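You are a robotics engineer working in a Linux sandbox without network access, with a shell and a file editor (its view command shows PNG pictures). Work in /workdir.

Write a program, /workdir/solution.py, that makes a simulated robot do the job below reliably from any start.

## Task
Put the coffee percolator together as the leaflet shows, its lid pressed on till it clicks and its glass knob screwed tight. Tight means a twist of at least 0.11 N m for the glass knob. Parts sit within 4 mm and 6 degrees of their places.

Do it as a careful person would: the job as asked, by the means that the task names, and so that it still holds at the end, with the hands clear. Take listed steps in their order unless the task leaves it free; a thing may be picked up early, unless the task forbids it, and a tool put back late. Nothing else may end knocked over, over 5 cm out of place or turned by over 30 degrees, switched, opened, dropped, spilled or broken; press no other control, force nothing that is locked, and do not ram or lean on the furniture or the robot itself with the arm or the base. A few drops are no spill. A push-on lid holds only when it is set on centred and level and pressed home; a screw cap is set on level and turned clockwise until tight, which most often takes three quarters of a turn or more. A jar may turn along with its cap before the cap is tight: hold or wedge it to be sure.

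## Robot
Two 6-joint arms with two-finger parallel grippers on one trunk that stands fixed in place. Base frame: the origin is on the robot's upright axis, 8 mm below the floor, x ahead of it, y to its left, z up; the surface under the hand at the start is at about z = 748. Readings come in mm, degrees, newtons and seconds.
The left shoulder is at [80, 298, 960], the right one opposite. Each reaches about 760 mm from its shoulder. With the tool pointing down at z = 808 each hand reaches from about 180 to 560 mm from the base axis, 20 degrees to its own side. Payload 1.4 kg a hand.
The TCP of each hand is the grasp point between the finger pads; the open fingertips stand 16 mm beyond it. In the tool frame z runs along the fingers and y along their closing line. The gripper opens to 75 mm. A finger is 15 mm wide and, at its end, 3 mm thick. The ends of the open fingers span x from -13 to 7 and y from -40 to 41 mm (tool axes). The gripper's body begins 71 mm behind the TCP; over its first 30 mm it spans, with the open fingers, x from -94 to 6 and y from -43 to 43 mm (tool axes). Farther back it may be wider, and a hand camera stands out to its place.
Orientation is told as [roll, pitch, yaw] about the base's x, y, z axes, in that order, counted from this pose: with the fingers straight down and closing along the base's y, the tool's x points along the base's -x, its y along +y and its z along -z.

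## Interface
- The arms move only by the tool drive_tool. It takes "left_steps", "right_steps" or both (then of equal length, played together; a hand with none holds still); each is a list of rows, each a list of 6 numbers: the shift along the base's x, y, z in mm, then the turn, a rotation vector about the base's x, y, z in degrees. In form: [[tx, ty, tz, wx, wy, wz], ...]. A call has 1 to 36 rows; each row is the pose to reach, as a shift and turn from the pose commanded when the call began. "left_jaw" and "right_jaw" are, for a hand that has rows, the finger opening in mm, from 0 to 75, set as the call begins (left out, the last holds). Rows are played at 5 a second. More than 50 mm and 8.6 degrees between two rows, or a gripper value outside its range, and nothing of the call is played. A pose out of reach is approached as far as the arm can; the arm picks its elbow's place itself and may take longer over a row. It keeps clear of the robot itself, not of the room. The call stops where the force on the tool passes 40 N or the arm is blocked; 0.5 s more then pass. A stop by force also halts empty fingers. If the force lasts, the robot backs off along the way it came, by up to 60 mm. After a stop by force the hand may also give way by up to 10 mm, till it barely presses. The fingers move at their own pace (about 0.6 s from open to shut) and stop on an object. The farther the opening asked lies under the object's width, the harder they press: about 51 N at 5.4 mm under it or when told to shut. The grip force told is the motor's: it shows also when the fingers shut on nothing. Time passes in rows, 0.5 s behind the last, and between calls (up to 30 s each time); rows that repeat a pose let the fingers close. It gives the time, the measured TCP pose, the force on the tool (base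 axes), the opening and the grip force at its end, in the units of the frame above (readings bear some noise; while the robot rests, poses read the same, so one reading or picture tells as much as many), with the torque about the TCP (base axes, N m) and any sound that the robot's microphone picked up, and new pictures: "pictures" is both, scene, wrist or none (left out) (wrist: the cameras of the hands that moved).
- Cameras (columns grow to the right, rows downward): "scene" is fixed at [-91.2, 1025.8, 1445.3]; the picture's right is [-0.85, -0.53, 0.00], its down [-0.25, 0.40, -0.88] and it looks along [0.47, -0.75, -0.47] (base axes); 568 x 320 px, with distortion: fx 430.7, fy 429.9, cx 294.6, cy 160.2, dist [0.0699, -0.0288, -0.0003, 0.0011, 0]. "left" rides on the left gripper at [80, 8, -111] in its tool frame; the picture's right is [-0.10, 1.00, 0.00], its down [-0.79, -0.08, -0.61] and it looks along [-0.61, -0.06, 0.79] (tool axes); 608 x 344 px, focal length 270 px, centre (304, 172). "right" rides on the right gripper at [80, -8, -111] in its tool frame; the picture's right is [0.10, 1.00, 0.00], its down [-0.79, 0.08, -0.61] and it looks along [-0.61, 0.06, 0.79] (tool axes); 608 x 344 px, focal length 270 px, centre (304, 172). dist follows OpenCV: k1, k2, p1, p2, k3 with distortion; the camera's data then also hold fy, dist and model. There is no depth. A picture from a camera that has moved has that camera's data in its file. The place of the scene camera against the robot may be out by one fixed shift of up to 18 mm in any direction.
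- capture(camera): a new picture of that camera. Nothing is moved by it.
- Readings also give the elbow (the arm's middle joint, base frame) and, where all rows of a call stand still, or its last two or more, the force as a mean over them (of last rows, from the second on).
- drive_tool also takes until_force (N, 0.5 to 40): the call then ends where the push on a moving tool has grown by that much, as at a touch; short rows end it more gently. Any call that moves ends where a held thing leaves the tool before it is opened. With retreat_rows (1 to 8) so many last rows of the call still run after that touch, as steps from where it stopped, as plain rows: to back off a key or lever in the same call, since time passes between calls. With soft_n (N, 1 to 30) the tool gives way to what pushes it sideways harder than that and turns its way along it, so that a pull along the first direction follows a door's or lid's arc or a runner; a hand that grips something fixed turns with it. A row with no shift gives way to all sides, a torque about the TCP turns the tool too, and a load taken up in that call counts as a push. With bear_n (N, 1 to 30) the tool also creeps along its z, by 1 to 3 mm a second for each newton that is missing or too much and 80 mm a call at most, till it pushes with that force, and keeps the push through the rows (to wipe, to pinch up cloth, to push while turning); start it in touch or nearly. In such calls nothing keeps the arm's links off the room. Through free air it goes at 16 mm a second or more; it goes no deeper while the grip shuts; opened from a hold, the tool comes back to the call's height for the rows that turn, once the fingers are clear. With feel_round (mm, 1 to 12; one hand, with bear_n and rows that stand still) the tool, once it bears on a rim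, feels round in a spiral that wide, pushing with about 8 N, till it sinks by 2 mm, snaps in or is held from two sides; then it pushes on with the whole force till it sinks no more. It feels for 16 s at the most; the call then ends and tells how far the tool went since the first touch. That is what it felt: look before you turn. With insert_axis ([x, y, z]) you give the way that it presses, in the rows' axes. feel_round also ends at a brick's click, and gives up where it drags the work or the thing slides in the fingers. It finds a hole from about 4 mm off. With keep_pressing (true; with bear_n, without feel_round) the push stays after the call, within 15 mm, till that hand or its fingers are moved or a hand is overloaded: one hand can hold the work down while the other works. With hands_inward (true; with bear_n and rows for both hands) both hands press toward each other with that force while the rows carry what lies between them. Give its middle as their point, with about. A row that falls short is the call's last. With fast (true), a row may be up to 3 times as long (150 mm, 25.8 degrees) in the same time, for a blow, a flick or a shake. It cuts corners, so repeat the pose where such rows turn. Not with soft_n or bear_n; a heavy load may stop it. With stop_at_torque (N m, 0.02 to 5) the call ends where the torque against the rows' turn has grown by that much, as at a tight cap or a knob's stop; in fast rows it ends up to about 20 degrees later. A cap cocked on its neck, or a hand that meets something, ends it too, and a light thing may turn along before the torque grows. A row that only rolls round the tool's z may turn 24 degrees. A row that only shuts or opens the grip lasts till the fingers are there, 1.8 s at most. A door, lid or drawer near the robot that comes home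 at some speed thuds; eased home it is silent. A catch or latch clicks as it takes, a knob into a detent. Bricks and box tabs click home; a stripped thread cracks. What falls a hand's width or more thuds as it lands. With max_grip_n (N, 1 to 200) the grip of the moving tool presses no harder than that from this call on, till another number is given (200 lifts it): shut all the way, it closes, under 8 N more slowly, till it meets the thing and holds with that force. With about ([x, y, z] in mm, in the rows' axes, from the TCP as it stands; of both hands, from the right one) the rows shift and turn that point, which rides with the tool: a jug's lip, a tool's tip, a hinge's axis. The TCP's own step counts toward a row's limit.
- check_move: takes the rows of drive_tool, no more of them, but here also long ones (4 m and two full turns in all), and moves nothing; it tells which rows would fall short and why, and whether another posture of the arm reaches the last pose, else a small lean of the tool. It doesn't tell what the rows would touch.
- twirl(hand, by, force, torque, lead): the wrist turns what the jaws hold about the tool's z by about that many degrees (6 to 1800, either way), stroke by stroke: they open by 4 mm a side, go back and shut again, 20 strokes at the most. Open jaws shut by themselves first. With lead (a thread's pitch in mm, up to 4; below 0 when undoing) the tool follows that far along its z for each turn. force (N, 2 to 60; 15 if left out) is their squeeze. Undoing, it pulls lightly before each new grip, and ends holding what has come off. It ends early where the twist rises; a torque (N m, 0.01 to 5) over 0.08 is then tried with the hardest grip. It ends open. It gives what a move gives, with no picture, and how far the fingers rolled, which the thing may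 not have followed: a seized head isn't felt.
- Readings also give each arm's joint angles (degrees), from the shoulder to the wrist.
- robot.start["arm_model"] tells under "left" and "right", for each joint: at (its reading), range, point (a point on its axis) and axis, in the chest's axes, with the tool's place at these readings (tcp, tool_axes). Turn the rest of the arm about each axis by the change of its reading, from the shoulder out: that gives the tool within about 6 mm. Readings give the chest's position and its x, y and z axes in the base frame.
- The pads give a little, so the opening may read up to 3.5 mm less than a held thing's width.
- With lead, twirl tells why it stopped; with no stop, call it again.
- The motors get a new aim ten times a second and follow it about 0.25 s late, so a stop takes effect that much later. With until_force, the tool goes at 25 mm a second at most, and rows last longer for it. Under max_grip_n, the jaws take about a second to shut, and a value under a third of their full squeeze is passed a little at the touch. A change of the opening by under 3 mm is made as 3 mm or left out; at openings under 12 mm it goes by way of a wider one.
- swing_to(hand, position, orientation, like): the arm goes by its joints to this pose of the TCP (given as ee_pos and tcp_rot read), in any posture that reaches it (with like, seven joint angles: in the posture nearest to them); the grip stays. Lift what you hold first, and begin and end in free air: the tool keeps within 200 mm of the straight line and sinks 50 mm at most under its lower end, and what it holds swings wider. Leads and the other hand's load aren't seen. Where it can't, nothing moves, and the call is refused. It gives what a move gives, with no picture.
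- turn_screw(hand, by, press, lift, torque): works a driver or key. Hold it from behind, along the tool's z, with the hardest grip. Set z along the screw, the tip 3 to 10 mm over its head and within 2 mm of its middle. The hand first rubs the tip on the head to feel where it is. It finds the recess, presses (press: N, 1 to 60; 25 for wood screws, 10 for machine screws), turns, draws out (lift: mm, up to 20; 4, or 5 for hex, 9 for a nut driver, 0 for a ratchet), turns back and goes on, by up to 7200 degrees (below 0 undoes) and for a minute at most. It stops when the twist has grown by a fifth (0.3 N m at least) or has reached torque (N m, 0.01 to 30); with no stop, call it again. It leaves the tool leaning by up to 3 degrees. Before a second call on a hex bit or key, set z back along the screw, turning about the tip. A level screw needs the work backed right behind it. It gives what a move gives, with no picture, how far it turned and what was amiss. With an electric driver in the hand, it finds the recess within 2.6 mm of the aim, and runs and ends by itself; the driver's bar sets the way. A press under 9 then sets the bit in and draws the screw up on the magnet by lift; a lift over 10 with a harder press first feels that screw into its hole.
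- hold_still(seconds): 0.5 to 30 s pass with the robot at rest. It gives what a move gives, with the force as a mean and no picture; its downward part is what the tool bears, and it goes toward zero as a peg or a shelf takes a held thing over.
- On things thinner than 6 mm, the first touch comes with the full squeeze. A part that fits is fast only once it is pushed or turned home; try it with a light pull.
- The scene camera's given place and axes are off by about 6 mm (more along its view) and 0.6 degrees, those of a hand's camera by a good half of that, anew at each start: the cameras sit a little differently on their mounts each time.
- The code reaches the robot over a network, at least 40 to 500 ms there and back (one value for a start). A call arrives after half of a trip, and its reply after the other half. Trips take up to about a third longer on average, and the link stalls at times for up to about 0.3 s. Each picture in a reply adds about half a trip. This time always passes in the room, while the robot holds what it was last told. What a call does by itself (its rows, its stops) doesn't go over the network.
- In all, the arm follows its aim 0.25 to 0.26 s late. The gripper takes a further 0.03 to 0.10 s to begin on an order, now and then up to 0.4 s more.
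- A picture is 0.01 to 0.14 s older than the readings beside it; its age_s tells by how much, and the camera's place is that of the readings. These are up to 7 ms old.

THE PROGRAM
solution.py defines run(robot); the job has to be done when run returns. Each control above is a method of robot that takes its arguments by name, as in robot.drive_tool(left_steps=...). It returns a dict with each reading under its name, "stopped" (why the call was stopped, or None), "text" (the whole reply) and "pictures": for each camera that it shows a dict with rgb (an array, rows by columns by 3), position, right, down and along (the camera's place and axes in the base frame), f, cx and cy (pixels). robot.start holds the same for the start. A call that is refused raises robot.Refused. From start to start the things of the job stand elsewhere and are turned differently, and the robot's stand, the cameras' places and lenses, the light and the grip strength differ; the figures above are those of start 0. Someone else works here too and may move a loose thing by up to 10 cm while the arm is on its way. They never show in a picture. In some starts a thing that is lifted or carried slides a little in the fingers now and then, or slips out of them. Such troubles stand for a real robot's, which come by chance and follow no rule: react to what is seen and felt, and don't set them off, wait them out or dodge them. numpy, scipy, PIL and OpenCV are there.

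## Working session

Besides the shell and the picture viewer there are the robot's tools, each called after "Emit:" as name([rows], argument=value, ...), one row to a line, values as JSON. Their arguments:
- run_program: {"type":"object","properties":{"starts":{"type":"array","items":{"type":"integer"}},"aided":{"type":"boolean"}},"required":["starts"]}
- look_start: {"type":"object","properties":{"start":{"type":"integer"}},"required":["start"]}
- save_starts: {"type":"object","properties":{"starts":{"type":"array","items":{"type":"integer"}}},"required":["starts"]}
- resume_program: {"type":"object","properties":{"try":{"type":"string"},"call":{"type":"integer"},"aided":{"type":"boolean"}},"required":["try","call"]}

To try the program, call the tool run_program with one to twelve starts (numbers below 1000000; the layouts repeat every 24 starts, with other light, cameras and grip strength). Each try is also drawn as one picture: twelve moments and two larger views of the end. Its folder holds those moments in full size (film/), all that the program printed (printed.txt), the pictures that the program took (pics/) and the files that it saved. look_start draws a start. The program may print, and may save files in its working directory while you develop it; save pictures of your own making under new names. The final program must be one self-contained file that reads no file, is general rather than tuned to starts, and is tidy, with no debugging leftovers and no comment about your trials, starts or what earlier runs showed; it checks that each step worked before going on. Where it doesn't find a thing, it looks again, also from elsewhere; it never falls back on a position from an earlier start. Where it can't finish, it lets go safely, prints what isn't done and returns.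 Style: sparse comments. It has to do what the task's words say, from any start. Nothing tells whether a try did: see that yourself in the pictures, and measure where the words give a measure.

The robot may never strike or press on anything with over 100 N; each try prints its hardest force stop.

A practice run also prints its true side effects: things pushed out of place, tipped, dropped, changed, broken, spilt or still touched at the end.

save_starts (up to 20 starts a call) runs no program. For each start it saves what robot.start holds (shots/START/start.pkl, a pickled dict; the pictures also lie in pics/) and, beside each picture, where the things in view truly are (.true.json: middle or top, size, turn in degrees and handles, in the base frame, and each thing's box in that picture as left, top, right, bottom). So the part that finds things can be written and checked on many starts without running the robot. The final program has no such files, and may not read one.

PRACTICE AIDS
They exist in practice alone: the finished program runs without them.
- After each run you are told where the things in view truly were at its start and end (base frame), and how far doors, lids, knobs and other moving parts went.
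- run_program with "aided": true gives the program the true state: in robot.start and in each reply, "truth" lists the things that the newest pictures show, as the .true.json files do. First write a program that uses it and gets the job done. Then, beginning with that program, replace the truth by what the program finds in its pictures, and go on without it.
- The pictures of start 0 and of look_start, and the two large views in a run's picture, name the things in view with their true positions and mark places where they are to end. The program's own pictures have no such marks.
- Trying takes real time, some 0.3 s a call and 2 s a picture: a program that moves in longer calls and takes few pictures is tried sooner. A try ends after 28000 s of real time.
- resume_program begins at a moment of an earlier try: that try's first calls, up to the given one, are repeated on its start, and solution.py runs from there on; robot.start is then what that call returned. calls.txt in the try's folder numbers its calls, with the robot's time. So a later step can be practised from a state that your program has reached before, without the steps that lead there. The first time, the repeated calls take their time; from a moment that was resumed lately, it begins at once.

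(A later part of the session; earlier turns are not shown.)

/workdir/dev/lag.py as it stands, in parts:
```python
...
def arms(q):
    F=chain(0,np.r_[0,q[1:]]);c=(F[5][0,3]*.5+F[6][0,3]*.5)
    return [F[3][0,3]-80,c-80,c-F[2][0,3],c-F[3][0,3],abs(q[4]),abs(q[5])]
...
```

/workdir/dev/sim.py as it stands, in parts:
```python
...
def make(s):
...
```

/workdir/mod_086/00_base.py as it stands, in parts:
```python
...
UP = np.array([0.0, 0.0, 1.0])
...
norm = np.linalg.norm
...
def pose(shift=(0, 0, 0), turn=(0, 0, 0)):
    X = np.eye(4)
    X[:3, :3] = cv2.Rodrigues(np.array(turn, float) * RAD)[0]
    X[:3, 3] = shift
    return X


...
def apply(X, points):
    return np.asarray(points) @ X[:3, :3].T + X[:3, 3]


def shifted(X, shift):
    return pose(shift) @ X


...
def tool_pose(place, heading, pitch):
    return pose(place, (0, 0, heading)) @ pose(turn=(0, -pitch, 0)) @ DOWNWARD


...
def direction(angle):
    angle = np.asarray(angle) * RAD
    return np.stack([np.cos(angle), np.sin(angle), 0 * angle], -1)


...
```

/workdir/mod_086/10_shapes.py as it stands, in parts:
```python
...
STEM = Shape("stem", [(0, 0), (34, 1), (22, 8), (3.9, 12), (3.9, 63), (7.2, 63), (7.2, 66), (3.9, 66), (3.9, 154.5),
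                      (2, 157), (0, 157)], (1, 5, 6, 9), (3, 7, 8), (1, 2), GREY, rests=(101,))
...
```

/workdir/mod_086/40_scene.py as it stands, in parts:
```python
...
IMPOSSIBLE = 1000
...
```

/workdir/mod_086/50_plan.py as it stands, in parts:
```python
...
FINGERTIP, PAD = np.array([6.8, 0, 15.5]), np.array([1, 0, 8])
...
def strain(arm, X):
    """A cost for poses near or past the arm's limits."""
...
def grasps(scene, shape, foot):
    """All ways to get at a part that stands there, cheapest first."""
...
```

```bash
cd /workdir && cat mod/25_arm.py; cat dev/sim.py
```

```text
# ---------------------------------------------------------------- moving

# How far an aim must lead each joint to overcome its friction, turning backward and forward.
FRICTION = np.array([(0.4, 1.8, 1.3, 1.15, 0.95, 0.8), (0.4, 1.45, 0.6, 1.2, 0.95, 0.7)])
STIFFNESS = np.array([80, 80, 80, 11, 10, 10]) * 1000 * RAD
TAP_FLOOR = np.array([(0.8, 2.6, 1.6, 2.0, 1.7, 1.3), (0.8, 2.1, 0.9, 1.8, 1.7, 1.3)])
TAP_SCATTER = np.array([0.1, 0.1, 0.25, 0.08, 0.06, 0.1])
TAP_GAIN = 0.5
JOINTS = np.arange(6)


class Body:
    """The robot, with its newest readings and those commanded poses that are known. A stop changes both of them."""

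    def __init__(self, robot):
        self.robot, self.reply = robot, robot.start
        self.heard, self.commanded = "", {}

    def call(self, control, **arguments):
        try:
            reply = getattr(self.robot, control)(**arguments)
        except self.robot.Refused as refusal:
            raise Setback(f"a move was refused ({refusal})") from refusal
        self.reply = {**self.reply, **reply}
        self.heard += str(reply.get("heard", ""))
        if reply.get("stopped"):
            self.commanded.clear()
        called(control, reply)  # DEV
        return self.reply


class Arm(Limb):
    def __init__(self, name, body):
        super().__init__(name, body.reply)
        self.body = body
        self.friction, self.tap_floor = FRICTION.copy(), TAP_FLOOR.copy()

    @property
    def q(self):
        return self.read_joints(self.body.reply)

    @property
    def tool(self):
        return self.tool_at(self.q)

    @property
    def opening(self):
        return self.body.reply[self.name + "_opening"]

    @property
    def torque(self):
        return self.body.reply[self.name + "_wrist_torque"][2]

    def levers(self, q, point):
        """The motion of a point that rides with the tool, for a degree of each joint."""
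        tool = self.tool_at(q)
        return np.array([deviation(self.tool_at(q + turn), tool, point) for turn in np.eye(6) / 10]).T * 10

    def lead_for(self, q, point, wrench):
        """How far the aims must lead the joints for the tool to exert this force (N) and torque (N mm)."""
        levers = self.levers(q, point) / [[RAD], [RAD], [RAD], [1], [1], [1]]
        return levers[:len(wrench)].T @ wrench / STIFFNESS

    def loading(self, q):
        """The shoulder's friction grows as the arm reaches out."""
        frames = chain(0, np.r_[0, q[1:]])
        return np.where(JOINTS == 1, (frames[5][0, 3] + frames[6][0, 3] - 80) / 880, 1)

    def commanded_pose(self):
        """Where this is not known, the present pose is commanded first."""
        reply, commanded = self.body.reply, self.body.commanded
        if self.name not in commanded:
            with suppress(Setback):
                self.body.call("swing_to", hand=self.name, position=reply[self.name + "_ee_pos"],
                               orientation=reply[self.name + "_tcp_rot"], like=reply[self.name + "_joint angles"])
                commanded[self.name] = self.read_pose(reply)
        return commanded.get(self.name, self.read_pose(reply))

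    def play(self, aims, jaw=None, **options):
        if jaw is not None:
            options[self.name + "_jaw"] = float(np.clip(jaw, 0, 75))
        for k in range(0, len(aims), 36):
            start = self.commanded_pose()
            poses = [chain(self.side, q.clip(JOINT_LOW - OVERRUN, JOINT_HIGH + OVERRUN))[6] for q in aims[k:k + 36]]
            rows = [[*(X[:3, 3] - start[:3, 3]), *twist(X @ inv(start))[3:]] for X in poses]
            known = self.body.commanded.pop(self.name, None) is not None
            reply = self.body.call("drive_tool", fast=True, **{self.name + "_steps": rows}, **options)
            if reply["stopped"]:
                raise Setback(reply["stopped"])
            if known and "approached as far" not in reply["text"]:
                self.body.commanded[self.name] = poses[-1]

    def led(self, track):
        """Aims that make the joints run through the track in spite of their friction, and their last directions."""
        steps = np.diff(np.vstack([self.q, track]), axis=0)
        way = np.tanh(steps / (abs(steps).max(1, keepdims=True) + 1e-6) / 0.03)
        lead = way * np.where(way > 0, self.friction[1], self.friction[0]) * [self.loading(q) for q in track]
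        return list(track + lead), way[-1] * (abs(steps[-3:].sum(0)) > 0.8)

    def follow(self, track, jaw=None, push=None, free=True, **options):
        aims, way = self.led(track)
        aims += [aims[-1], aims[-1], track[-1]]
        if push is not None:
            aims = [q + self.lead_for(q, *push) for q in aims]
        self.play(aims, jaw, **options)
        if distance(self.tool, self.tool_at(track[-1])) > 40:
            self.body.commanded.pop(self.name, None)
            raise Setback("a pose was not reached")
        if free and push is None and self.name in self.body.commanded:
            log('move', self.name, track, way, self.friction.copy(), self.q)  # DEV
            self.friction[(way > 0).astype(int), JOINTS] += 0.25 * ((track[-1] - self.q) * way).clip(-0.6, 0.6)

    def track(self, goals, step):
        """Joint readings along straight lines through the goals."""
        track, start = [], self.tool
        for goal in goals:
            turn = norm(twist(goal @ inv(start))[3:])
            count = int(max(norm(goal[:3, 3] - start[:3, 3]), 6 * turn) / step) + 1
            shares = np.r_[np.arange(1, count), count - 0.3, count] / count
            track += [self.joints_for(between(start, goal, share)) for share in shares]
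            start = goal
        if track[-1] is None:
            raise Setback("a pose is out of reach")
        return np.array([q for q in track if q is not None])

    def move(self, *goals, step=40, **options):
        self.follow(self.track(goals, step), **options)

    def nudge(self, goal, point, allowed):
        """Taps the fewest and finest joints until the point is where it would be with the tool at the goal."""
        allowed = np.array(allowed, float)
        self.tap_floor += 0.2 * (TAP_FLOOR - self.tap_floor)
        astray = norm(deviation(goal, self.tool, point)[:3]) + 6
        for tap in range(16):
            q, error = self.q, deviation(goal, self.tool, point) / allowed
            if abs(error).max() < max(1, tap / 7) or norm((error * allowed)[:3]) > astray:
                break
            levers = self.levers(q, point) / allowed[:, None]
            plans = []
            for used in list(product((0, 1), repeat=6))[1:]:
                turn = np.linalg.solve((levers * used).T @ (levers * used) + 0.02 * np.eye(6), (levers * used).T @ error)
                left = abs(levers @ turn - error)
                scatter = norm(levers * used * (TAP_SCATTER + 0.2 * abs(turn)))
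                plans.append((scatter + norm(left) ** 2 + 30 * max(left.max() - 0.75, 0), turn))
            turn = min(plans, key=first)[1]
            turn *= min(1, 1.8 / abs(turn).max())
            way, floors = np.sign(turn), ((turn > 0).astype(int), JOINTS)
            self.play([q + way * self.tap_floor[floors] * self.loading(q) + turn / TAP_GAIN, q + turn])
            went = (self.q - q) * way
            log('tap', self.name, turn, self.tap_floor[floors].copy(), went, error * allowed)  # DEV
            self.tap_floor[floors] += abs(way) * np.where(went < 0.06, 0.25, (abs(turn) - went).clip(-0.3, 0.3))
            self.tap_floor = np.minimum(self.tap_floor, TAP_FLOOR + 1.3)
        if norm(deviation(goal, self.tool, point)[:3]) > 5 and self.joints_for(goal) is not None:
            self.move(goal, step=10, free=False)

    def grip(self, opening, force=200):
        self.play([solve_joints(self.side, self.commanded_pose())[0]] * 3, opening, max_grip_n=force)


# kinematic run of the whole job on every known stand
from dev.lib import *
import dev.lib as L
from dev.variants import V,lay,xform
from multiprocessing import Pool
L.say=lambda*a:0;L.truth=lambda*a:0
def variant_of(sc,l):
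    p=sc.things[LID].foot[:2]
    return min((v[2][0] for v in V[l]),key=lambda s:norm(np.array(lay(s)['percolator lid']['centre'][:2])-p) if 'percolator lid' in lay(s) else 1e9)
def ck_scene(path):
    class U(pickle.Unpickler):
        def persistent_load(s,k): return None if k=='BODY' else vars(L)[{'_A':'Assembler'}.get(k,k)]
    return U(open(path,'rb')).load().scene
def full(s):
    T=dict(lay(s))
    for v in V[s%24]:
        r,t=xform(lay(v[2][0]),lay(s))
        for n,k in lay(v[2][0]).items():
            if n in NAMES and n not in T:
                c=r*complex(*k['centre'][:2])+t;T[n]=dict(centre=[c.real,c.imag],yaw=k['yaw']+np.angle(r,1),foot_top_z=T['percolator pot']['foot_top_z'])
    return T
def make(s):
    st=pickle.load(open(f'/workdir/shots/{s}/start.pkl','rb'))
    job=Assembler(FakeRobot([st]));sc=job.scene;T=full(s)
    sc.table=T['percolator pot']['foot_top_z'][0];sc.handle=T['percolator pot']['yaw']
    for n,t in T.items():
        if n in NAMES: sc.things[NAMES[n]]=Thing(NAMES[n],pose((*tfoot(t,NAMES[n])[:2],sc.table)))
    P=sc.places(CELL);P=P[:,0]+1j*P[:,1];bare=np.zeros(len(P),bool)
    for f in glob.glob('/workdir/runs/0[4-9]*/ck_28.pkl'):
        if int(f.split('_start')[1].split('/')[0])%24!=s%24 or int(f.split('/')[3][:3])<46: continue
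        try: o=ck_scene(f)
        except Exception as e: continue
        K=[k for k in o.things if k in sc.things];a,b=(np.array([complex(*x.things[k].foot[:2]) for k in K]) for x in(sc,o))
        r=((b-b.mean())*np.conj(a-a.mean())).sum();r/=abs(r);Q=r*(P-a.mean())+b.mean()
        bare|=o.room_at(np.c_[Q.real,Q.imag])>0
    sc.bare=bare.reshape(sc.bare.shape);sc.map_table([])
    return job
def one(s,seed=None):
    job=make(s);sc=job.scene;out=[];bad=[];cur=[None]
    if seed is not None:
        rng=np.random.default_rng(seed+s)
        for a in job.arms: a.errors=rng.multivariate_normal(np.zeros(42),inv(LINK_ERROR_WEIGHTS))*.8
    Q={arm.name:arm.joints_for(homes(arm)[0]) for arm in job.arms}
    Arm.q=property(lambda s:Q[s.name]);Arm.opening=property(lambda s:30)
    def follow(s,track,**k):
        X=[s.tool_at(q) for q in [s.q,*track]];Q[s.name]=track[-1]
        jump=max(norm(twist(B@inv(A))[3:]) for A,B in zip(X,X[1:]));far=max(norm((B-A)[:3,3]) for A,B in zip(X,X[1:]))
        P=sweep(job.bulk(s),*X);g=gap_to(P,sc.posts([cur[0]]));z=P[:,2].min()-sc.table
        if jump>15 or far>100 or g<1 or z<-3: bad.append('%s j%d f%d g%d z%d'%(len(out),jump,far,g,z))
    Arm.follow=follow
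    def close_in(shape,g):
        job.travel(g.arm,g.X@BACK,g.jaw,then=[g.X]);cur[0]=shape;g.arm.move(within_reach(g.arm,g.X))
        out.append('%s:%s%d'%(shape.name[:3],g.arm.name[0],tilt(g.X@DOWNWARD))+('R%d'%(np.arcsin(abs(g.X[2,1]))/RAD) if abs(g.X[2,1])>.1 else ''))
        return sc.things[shape],g.X
    def lift(arm,thing,tool,height,by):
        job.hold=Hold(arm,thing,tool,height);arm.move(shifted(arm.tool,by));return job.hold
    def set_down(tool):
        h=job.hold;h.arm.move(tool);job.hold=None;X=tool@h.Z;out[-1]+='>%d,%d'%tuple(X[:2,3].round())
        sc.things[h.shape]=Thing(h.shape,pose((*X[:2,3],sc.table)));h.arm.move(h.arm.tool@BACK)
    def pull_in(shape,g):
        close_in(shape,g);out[-1]+='HOOK';g.arm.move(shifted(g.arm.tool,g.pull));g.arm.move(g.arm.tool@BACK);sc.things[shape].X=shifted(sc.things[shape].X,g.pull)
    job.close_in,job.lift,job.set_down,job.pull_in,job.confirm,job.survey=close_in,lift,set_down,pull_in,lambda*a:0,lambda*a:[job.park(arm) for arm in job.far_hand_last()]
    t0=time.time();far=[0,0]
    try:
        job.stand_pot();t1=time.time()
        for shape in PARTS:
            if shape not in sc.things: continue
            hold=job.fetch(shape);arm,handling=hold.arm,HANDLING[shape]
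            above,inside=(hold.tool_for(job.pot_foot+height*UP) for height in(sc.crown_top+25,handling.let_go))
            job.travel(arm,above,then=[inside]);job.watch(arm,above,inside);job.hold=None
            o=job.other(arm);ray=job.pot_foot+150*UP-(o.tool@o.mount)[:3,3];far=[max(far[0],norm(ray)),max(far[1],abs(np.cos((bearing(ray)-bearing(job.pot_foot-arm.root))*RAD)))]
            sc.crown_top=max(sc.crown_top,handling.let_go+shape.height+2);job.done.append(shape)
            cur[0]=POT;job.leave_pot(arm)
    except Setback as e: out.append('FAIL '+str(e))
    out=[o for o in out if len(o)>7]
    return '%d %s pot%s eye %d/%.2f %s %.0fs'%(s,' '.join(out),sorted(int(norm((job.pot_foot-a.root)[:2])) for a in job.arms) if POT in sc.things else '',*far,bad or '',time.time()-t0)
def _one(a):
    try: return one(*a)
    except Exception:
        import traceback;return str(a)+traceback.format_exc()
if __name__=='__main__':
    seed=int(os.environ['SEED']) if 'SEED' in os.environ else None
    ss=[int(a) for a in sys.argv[1:]] or [v[2][0] for l in range(24) for v in V[l]]
    with Pool(2) as p:
        for l in p.imap(_one,[(s,seed) for s in ss]): print(l,flush=True)
```

```bash
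cd /workdir && python3 - <<'E'
from PIL import Image
ims=[Image.open(f'shots/{s}/pics/000_scene.png').convert('RGB').resize((852,480)) for s in (9,515,1125,1031)]
m=Image.new('RGB',(1704,960))
for i,im in enumerate(ims): m.paste(im,(852*(i%2),480*(i//2)))
m.save('pics/m.png')
E
cat > dev/far.py <<'E'
from dev.lib import *
from dev.variants import V,lay
from dev.sim import make
import collections
tot=0;bad=collections.Counter()
for l in range(24):
    for v in V[l]:
        s=v[2][0];job=make(s);sc=job.scene;tot+=len(v[2])
        out=[]
        for sh,t in sc.things.items():
            d=min(norm((t.foot-a.root)[:2]) for a in job.arms)
            if d>690: out.append((sh.name,int(d),len(grasps(sc,sh,t.foot))))
        if out: print(l,v[2],out)
print(tot)
E
python3 -m dev.far
```

```text
1 [529] [('pot', 763, 0), ('plate', 718, 140)]
2 [506, 1082] [('stem', 698, 83), ('plate', 705, 17)]
3 [3, 75, 99] [('stem', 716, 55)]
3 [1059] [('stem', 755, 22), ('plate', 736, 80)]
4 [4, 100, 1060] [('stem', 744, 29)]
4 [52, 76, 1012, 1036, 1084, 1108] [('stem', 695, 94)]
5 [533, 1085] [('plate', 744, 50)]
5 [1037] [('stem', 713, 57), ('plate', 699, 25), ('seal ring', 734, 64)]
9 [9, 177, 1089, 1113] [('plate', 814, 0), ('lid', 715, 33)]
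9 [57, 105, 153, 201, 297, 369, 1041] [('spring', 717, 2)]
9 [417] [('plate', 745, 48)]
10 [1042] [('basket', 706, 110)]
11 [59, 83, 107, 1067] [('spring', 713, 9)]
11 [515, 1019] [('spring', 736, 0), ('plate', 740, 66)]
14 [14, 1070, 1094] [('pot', 701, 180)]
16 [16] [('plate', 738, 74)]
20 [20, 68, 92, 1028, 1052, 1076, 1100, 1124] [('stem', 698, 113)]
21 [69, 1029, 1053, 1077] [('spring', 695, 90)]
21 [1125] [('spring', 726, 0), ('seal ring', 726, 92)]
23 [1031, 1055] [('stem', 795, 0), ('basket', 730, 3)]
198
```

View /workdir/pics/m.png

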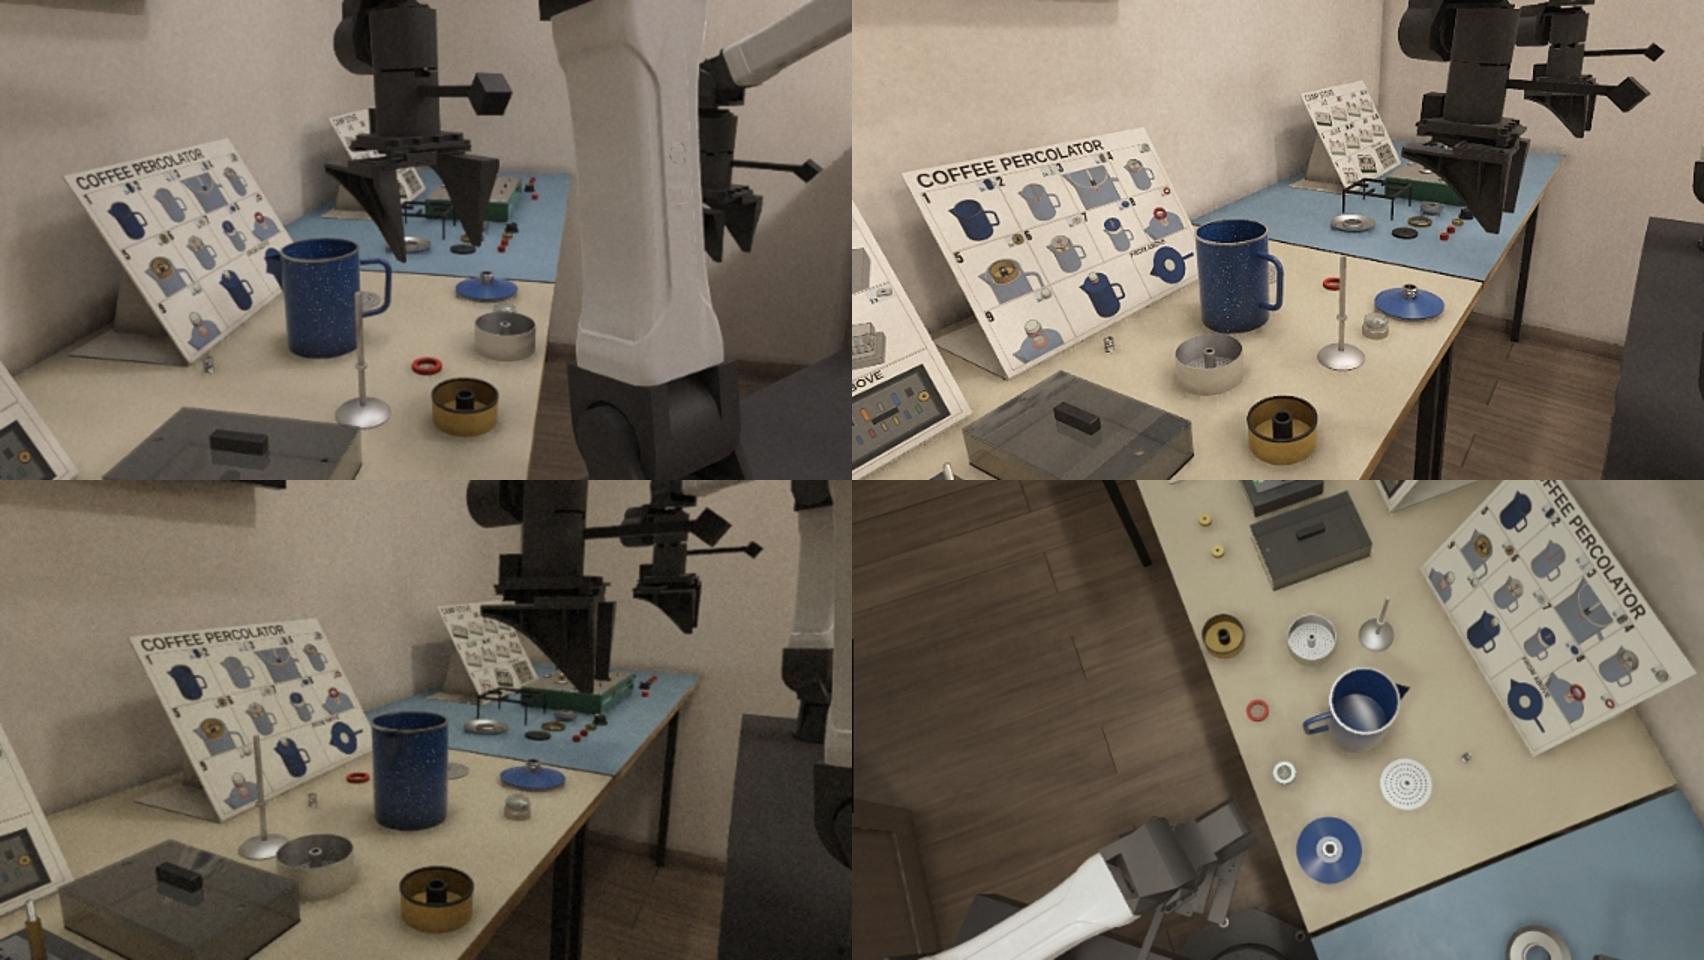

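```bash
cd /workdir && cat mod/20_kin.py && cat > dev/reach2.py <<'E'
from dev.lib import *
from dev.sim import make
job=make(1031);sc=job.scene;arm=job.arms[0];print(sc.table,arm.root,sc.things[STEM].foot)
for h in (12,60,128,140,150):
    for roll in (0,20,30,45,60,80):
        best=(0,)
        for pitch in np.arange(40,110,1.):
            R=np.arange(680,860,2.)
            X=tool_pose((0,0,0),0,pitch)@pose(turn=roll*UP)
            Xs=np.array([shifted(X,arm.root+r*direction(0)+(sc.table+h)*UP-apply(X,FINGERTIP)) for r in R])
            ok=strain(arm,Xs)<IMPOSSIBLE
            if ok.any(): best=max(best,(R[ok].max(),pitch))
        print(h,roll,best)
E
python3 -m dev.reach2
```

```text
# ---------------------------------------------------------------- the arms' build

JOINT_POINTS = np.array([(60, 0, 919.1), (80, 0, 960), (80, 0, 1224), (325, 0, 1284), (325, 0, 1210), (325, 0, 1210)])
JOINT_AXES = np.array([(0, 0, 1), (0, 1, 0), (0, 1, 0), (0, 1, 0), (-1, 0, 0), (0, 0, -1)], float)
LINKS = [pose(step) for step in np.diff(np.vstack([JOINT_POINTS, (281, 0, 1043.7)]), axis=0)]
UPPER_ARM, FOREARM, FULL_STRETCH = 264.0, np.hypot(245, 60), 511.0
TRUNK_FRONT, TRUNK_TOP = 195.0, 1000.0
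JOINT_LOW = np.array([-120, -60, -60, -140, -80, -112])
JOINT_HIGH = np.array([120, 112, 70, -5, 80, 112])
OVERRUN = 2.8

# A finger in the tool frame, y counted from its pad.
FINGER_EDGE = np.array([(6, 20.64, -45), (6, 14.4, -30), (6, 10.19, -20), (6, 6.18, -10), (6, 4.5, 0), (6, 1.83, 15),
                        (6, 0.67, 16), (6, -0.78, 16), (-5, -0.66, 16), (-13, -0.81, 7), (-27, -0.4, -11),
                        (-42, 0.68, -28)]) - (-0.8, 0, 3.2)
FINGER_PIECES = (np.vstack([FINGER_EDGE[3:11], (-27, 4, -14)]),
                 np.array([(6.8, -0.7, -13), (6.8, 6.2, -13), (-27, -0.4, -14), (-27, 4, -14), (6.8, 28, -59),
                           (6.8, 0, -71), (6.8, 20, -71), (-55, 0, -43), (-55, 14, -58), (-55, 0, -71)]),
                 np.array([(-55, 0, -43), (-95, 0, -54), (-95, 6, -54), (-55, 14, -58), (-55, 14, -71), (-95, 0, -71),
                           (-55, 0, -71), (-95, 6, -71)]))
HAND_PIECES = (grid((-94, 6), (-44, 44), (-101, -70)), grid((-80, -8), (-36, 36), (-200, -101)))
CAMERA_PIECES = (np.array([(x, y, z) for x, z in ((104, -121), (88, -101), (68, -117), (84, -137)) for y in (-21, 21)]),
                 grid((-8, 80), (-14, 14), (-140, -120)))


def hand_pieces(opening):
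    return [(piece + (0, opening / 2, 0)) * (1, sign, 1) for piece in FINGER_PIECES for sign in (-1, 1)] + list(HAND_PIECES)


def chain(side, q, errors=None):
    """The frames of the six joints and of the tool, each with a small error of its own if given."""
    if errors is not None:
        q, errors = q + joint_shift(q, errors[:3]), np.r_[0, 0, 0, errors[3:]]
    X = pose(JOINT_POINTS[0] + (0, 300 * side, 0))
    frames = []
    for i in range(7):
        if errors is not None:
            X = X @ motion(errors[6 * i:6 * i + 6])
        frames.append(X)
        if i < 6:
            X = X @ pose(turn=JOINT_AXES[i] * q[i]) @ LINKS[i]
        if i == 5:
            X = X @ DOWNWARD
    return frames


def joint_shift(q, shift):
    """The turns by which the joints shift the tool. They are limited, so the shift fades as the arm stretches."""
    frames = np.array(chain(0, q))
    axes = np.einsum("nij,nj->ni", frames[:6, :3, :3], JOINT_AXES)
    J = np.c_[np.cross(axes, frames[6, :3, 3] - frames[:6, :3, 3]) * RAD, axes]
    turn = np.linalg.solve(J @ J.T + 1e-6 * np.eye(6), J[:, :3] @ shift)
    return turn / max(abs(turn).max() / 10, 1)


def corner(a, b, opposite):
    return np.arccos(np.clip((a * a + b * b - opposite ** 2) / (2 * a * b), -1, 1))


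def solve_joints(side, X):
    """Joint angles of the ideal arm for tool poses, and how far these stretch it."""
    wrist = X[..., :3, 3] - 44 * X[..., :3, 0] - 166.3 * X[..., :3, 2] - (60, 300 * side, 960)
    q1 = bearing(wrist)
    R = X[..., :3, :3] @ DOWNWARD[:3, :3]
    out, across = (np.einsum("...i,...ij->...j", direction(q1 + turn), R) for turn in (0, 90))
    lean = np.arctan2(out[..., 2], R[..., 2, 2])
    q5 = np.arcsin(np.clip(across[..., 2], -1, 1))
    q6 = -np.arctan2(across[..., 0], across[..., 1])
    r, z = norm(wrist[..., :2], axis=-1) - 20 + 74 * np.sin(lean), wrist[..., 2] + 74 * np.cos(lean)
    stretch = np.hypot(r, z)
    q2 = np.arctan2(r, z) - corner(stretch, UPPER_ARM, FOREARM)
    q3 = np.pi - corner(UPPER_ARM, FOREARM, stretch) - np.arctan2(245, 60)
    return np.stack([q1 * RAD, q2, q3, lean - q2 - q3, q5, q6], -1) / RAD, stretch


def link_error_weights():
    """Inverse covariance of the link errors. Most lies in the wrist, and leaves the TCP right at one posture."""
    sigma = np.tile([0.6, 0.6, 0.6, 0.3, 0.2, 0.2], (7, 1))
    sigma[3, 4], sigma[4, 3], sigma[5, 5], sigma[6, 1], sigma[0, 4] = 2.5, 1.5, 2.0, 2.5, 0.4
    frames = chain(0, [0, 26, 4, -30, 0, 0])
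    spread = np.eye(42)
    for i in (3, 4, 5):
        spread[:3, 6 * i + 3:6 * i + 6] = -carry(frames[i], pose(frames[6][:3, 3]))[:3, 3:]
    spread *= sigma.ravel()
    return inv(spread @ spread.T)


LINK_ERROR_WEIGHTS = link_error_weights()


def camera_pose(picture):
    X = pose(picture["position"])
    X[:3, :3] = Rotation.from_matrix(np.array([picture[k] for k in ("right", "down", "along")]).T).as_matrix()
    return X


class Limb:
    """What is known of one arm's true build."""

    def __init__(self, name, start):
        self.name = name
        self.side = 1 if name == "left" else -1
        self.root = np.array([60.0, 300.0 * self.side, 0.0])
        self.errors = np.zeros(42)
        self.mount = self.told_mount = inv(self.read_pose(start)) @ camera_pose(start["pictures"][name])
        self.table_tint = None

    def read_pose(self, reply):
        X = pose(reply[self.name + "_ee_pos"])
        X[:3, :3] = Rotation.from_euler("xyz", reply[self.name + "_tcp_rot"], degrees=True).as_matrix()
        return X @ DOWNWARD

    def read_joints(self, reply):
        return solve_joints(self.side, self.read_pose(reply))[0]

    def tool_at(self, q):
        return chain(self.side, q, self.errors)[6]

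    def joints_for(self, X):
        """The joint readings at which the tool truly is at X, or None."""
        ideal = X
        for _ in range(16):
            q, stretch = solve_joints(self.side, ideal)
            reached = self.tool_at(q)
            if distance(reached, X) < 0.05:
                break
            ideal = X @ inv(reached) @ chain(self.side, q)[6]
        if stretch > 170 and (q > JOINT_LOW - OVERRUN).all() and (q < JOINT_HIGH + OVERRUN).all():
            return q
        return None


750.0 [ 60. 300.   0.] [811. -39. 750.]
12 0 (np.float64(764.0), np.float64(91.0))
12 20 (np.float64(764.0), np.float64(89.0))
12 30 (np.float64(764.0), np.float64(86.0))
12 45 (np.float64(762.0), np.float64(85.0))
12 60 (np.float64(760.0), np.float64(83.0))
12 80 (np.float64(758.0), np.float64(80.0))
60 0 (np.float64(776.0), np.float64(94.0))
60 20 (np.float64(776.0), np.float64(91.0))
60 30 (np.float64(774.0), np.float64(93.0))
60 45 (np.float64(772.0), np.float64(91.0))
60 60 (np.float64(770.0), np.float64(89.0))
60 80 (np.float64(770.0), np.float64(81.0))
128 0 (np.float64(786.0), np.float64(99.0))
128 20 (np.float64(786.0), np.float64(97.0))
128 30 (np.float64(784.0), np.float64(98.0))
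128 45 (np.float64(782.0), np.float64(97.0))
128 60 (np.float64(782.0), np.float64(90.0))
128 80 (np.float64(780.0), np.float64(88.0))
140 0 (np.float64(788.0), np.float64(99.0))
140 20 (np.float64(786.0), np.float64(100.0))
140 30 (np.float64(786.0), np.float64(98.0))
140 45 (np.float64(784.0), np.float64(96.0))
140 60 (np.float64(782.0), np.float64(95.0))
140 80 (np.float64(780.0), np.float64(92.0))
150 0 (np.float64(788.0), np.float64(101.0))
150 20 (np.float64(788.0), np.float64(99.0))
150 30 (np.float64(786.0), np.float64(100.0))
150 45 (np.float64(784.0), np.float64(99.0))
150 60 (np.float64(784.0), np.float64(92.0))
150 80 (np.float64(782.0), np.float64(90.0))
```

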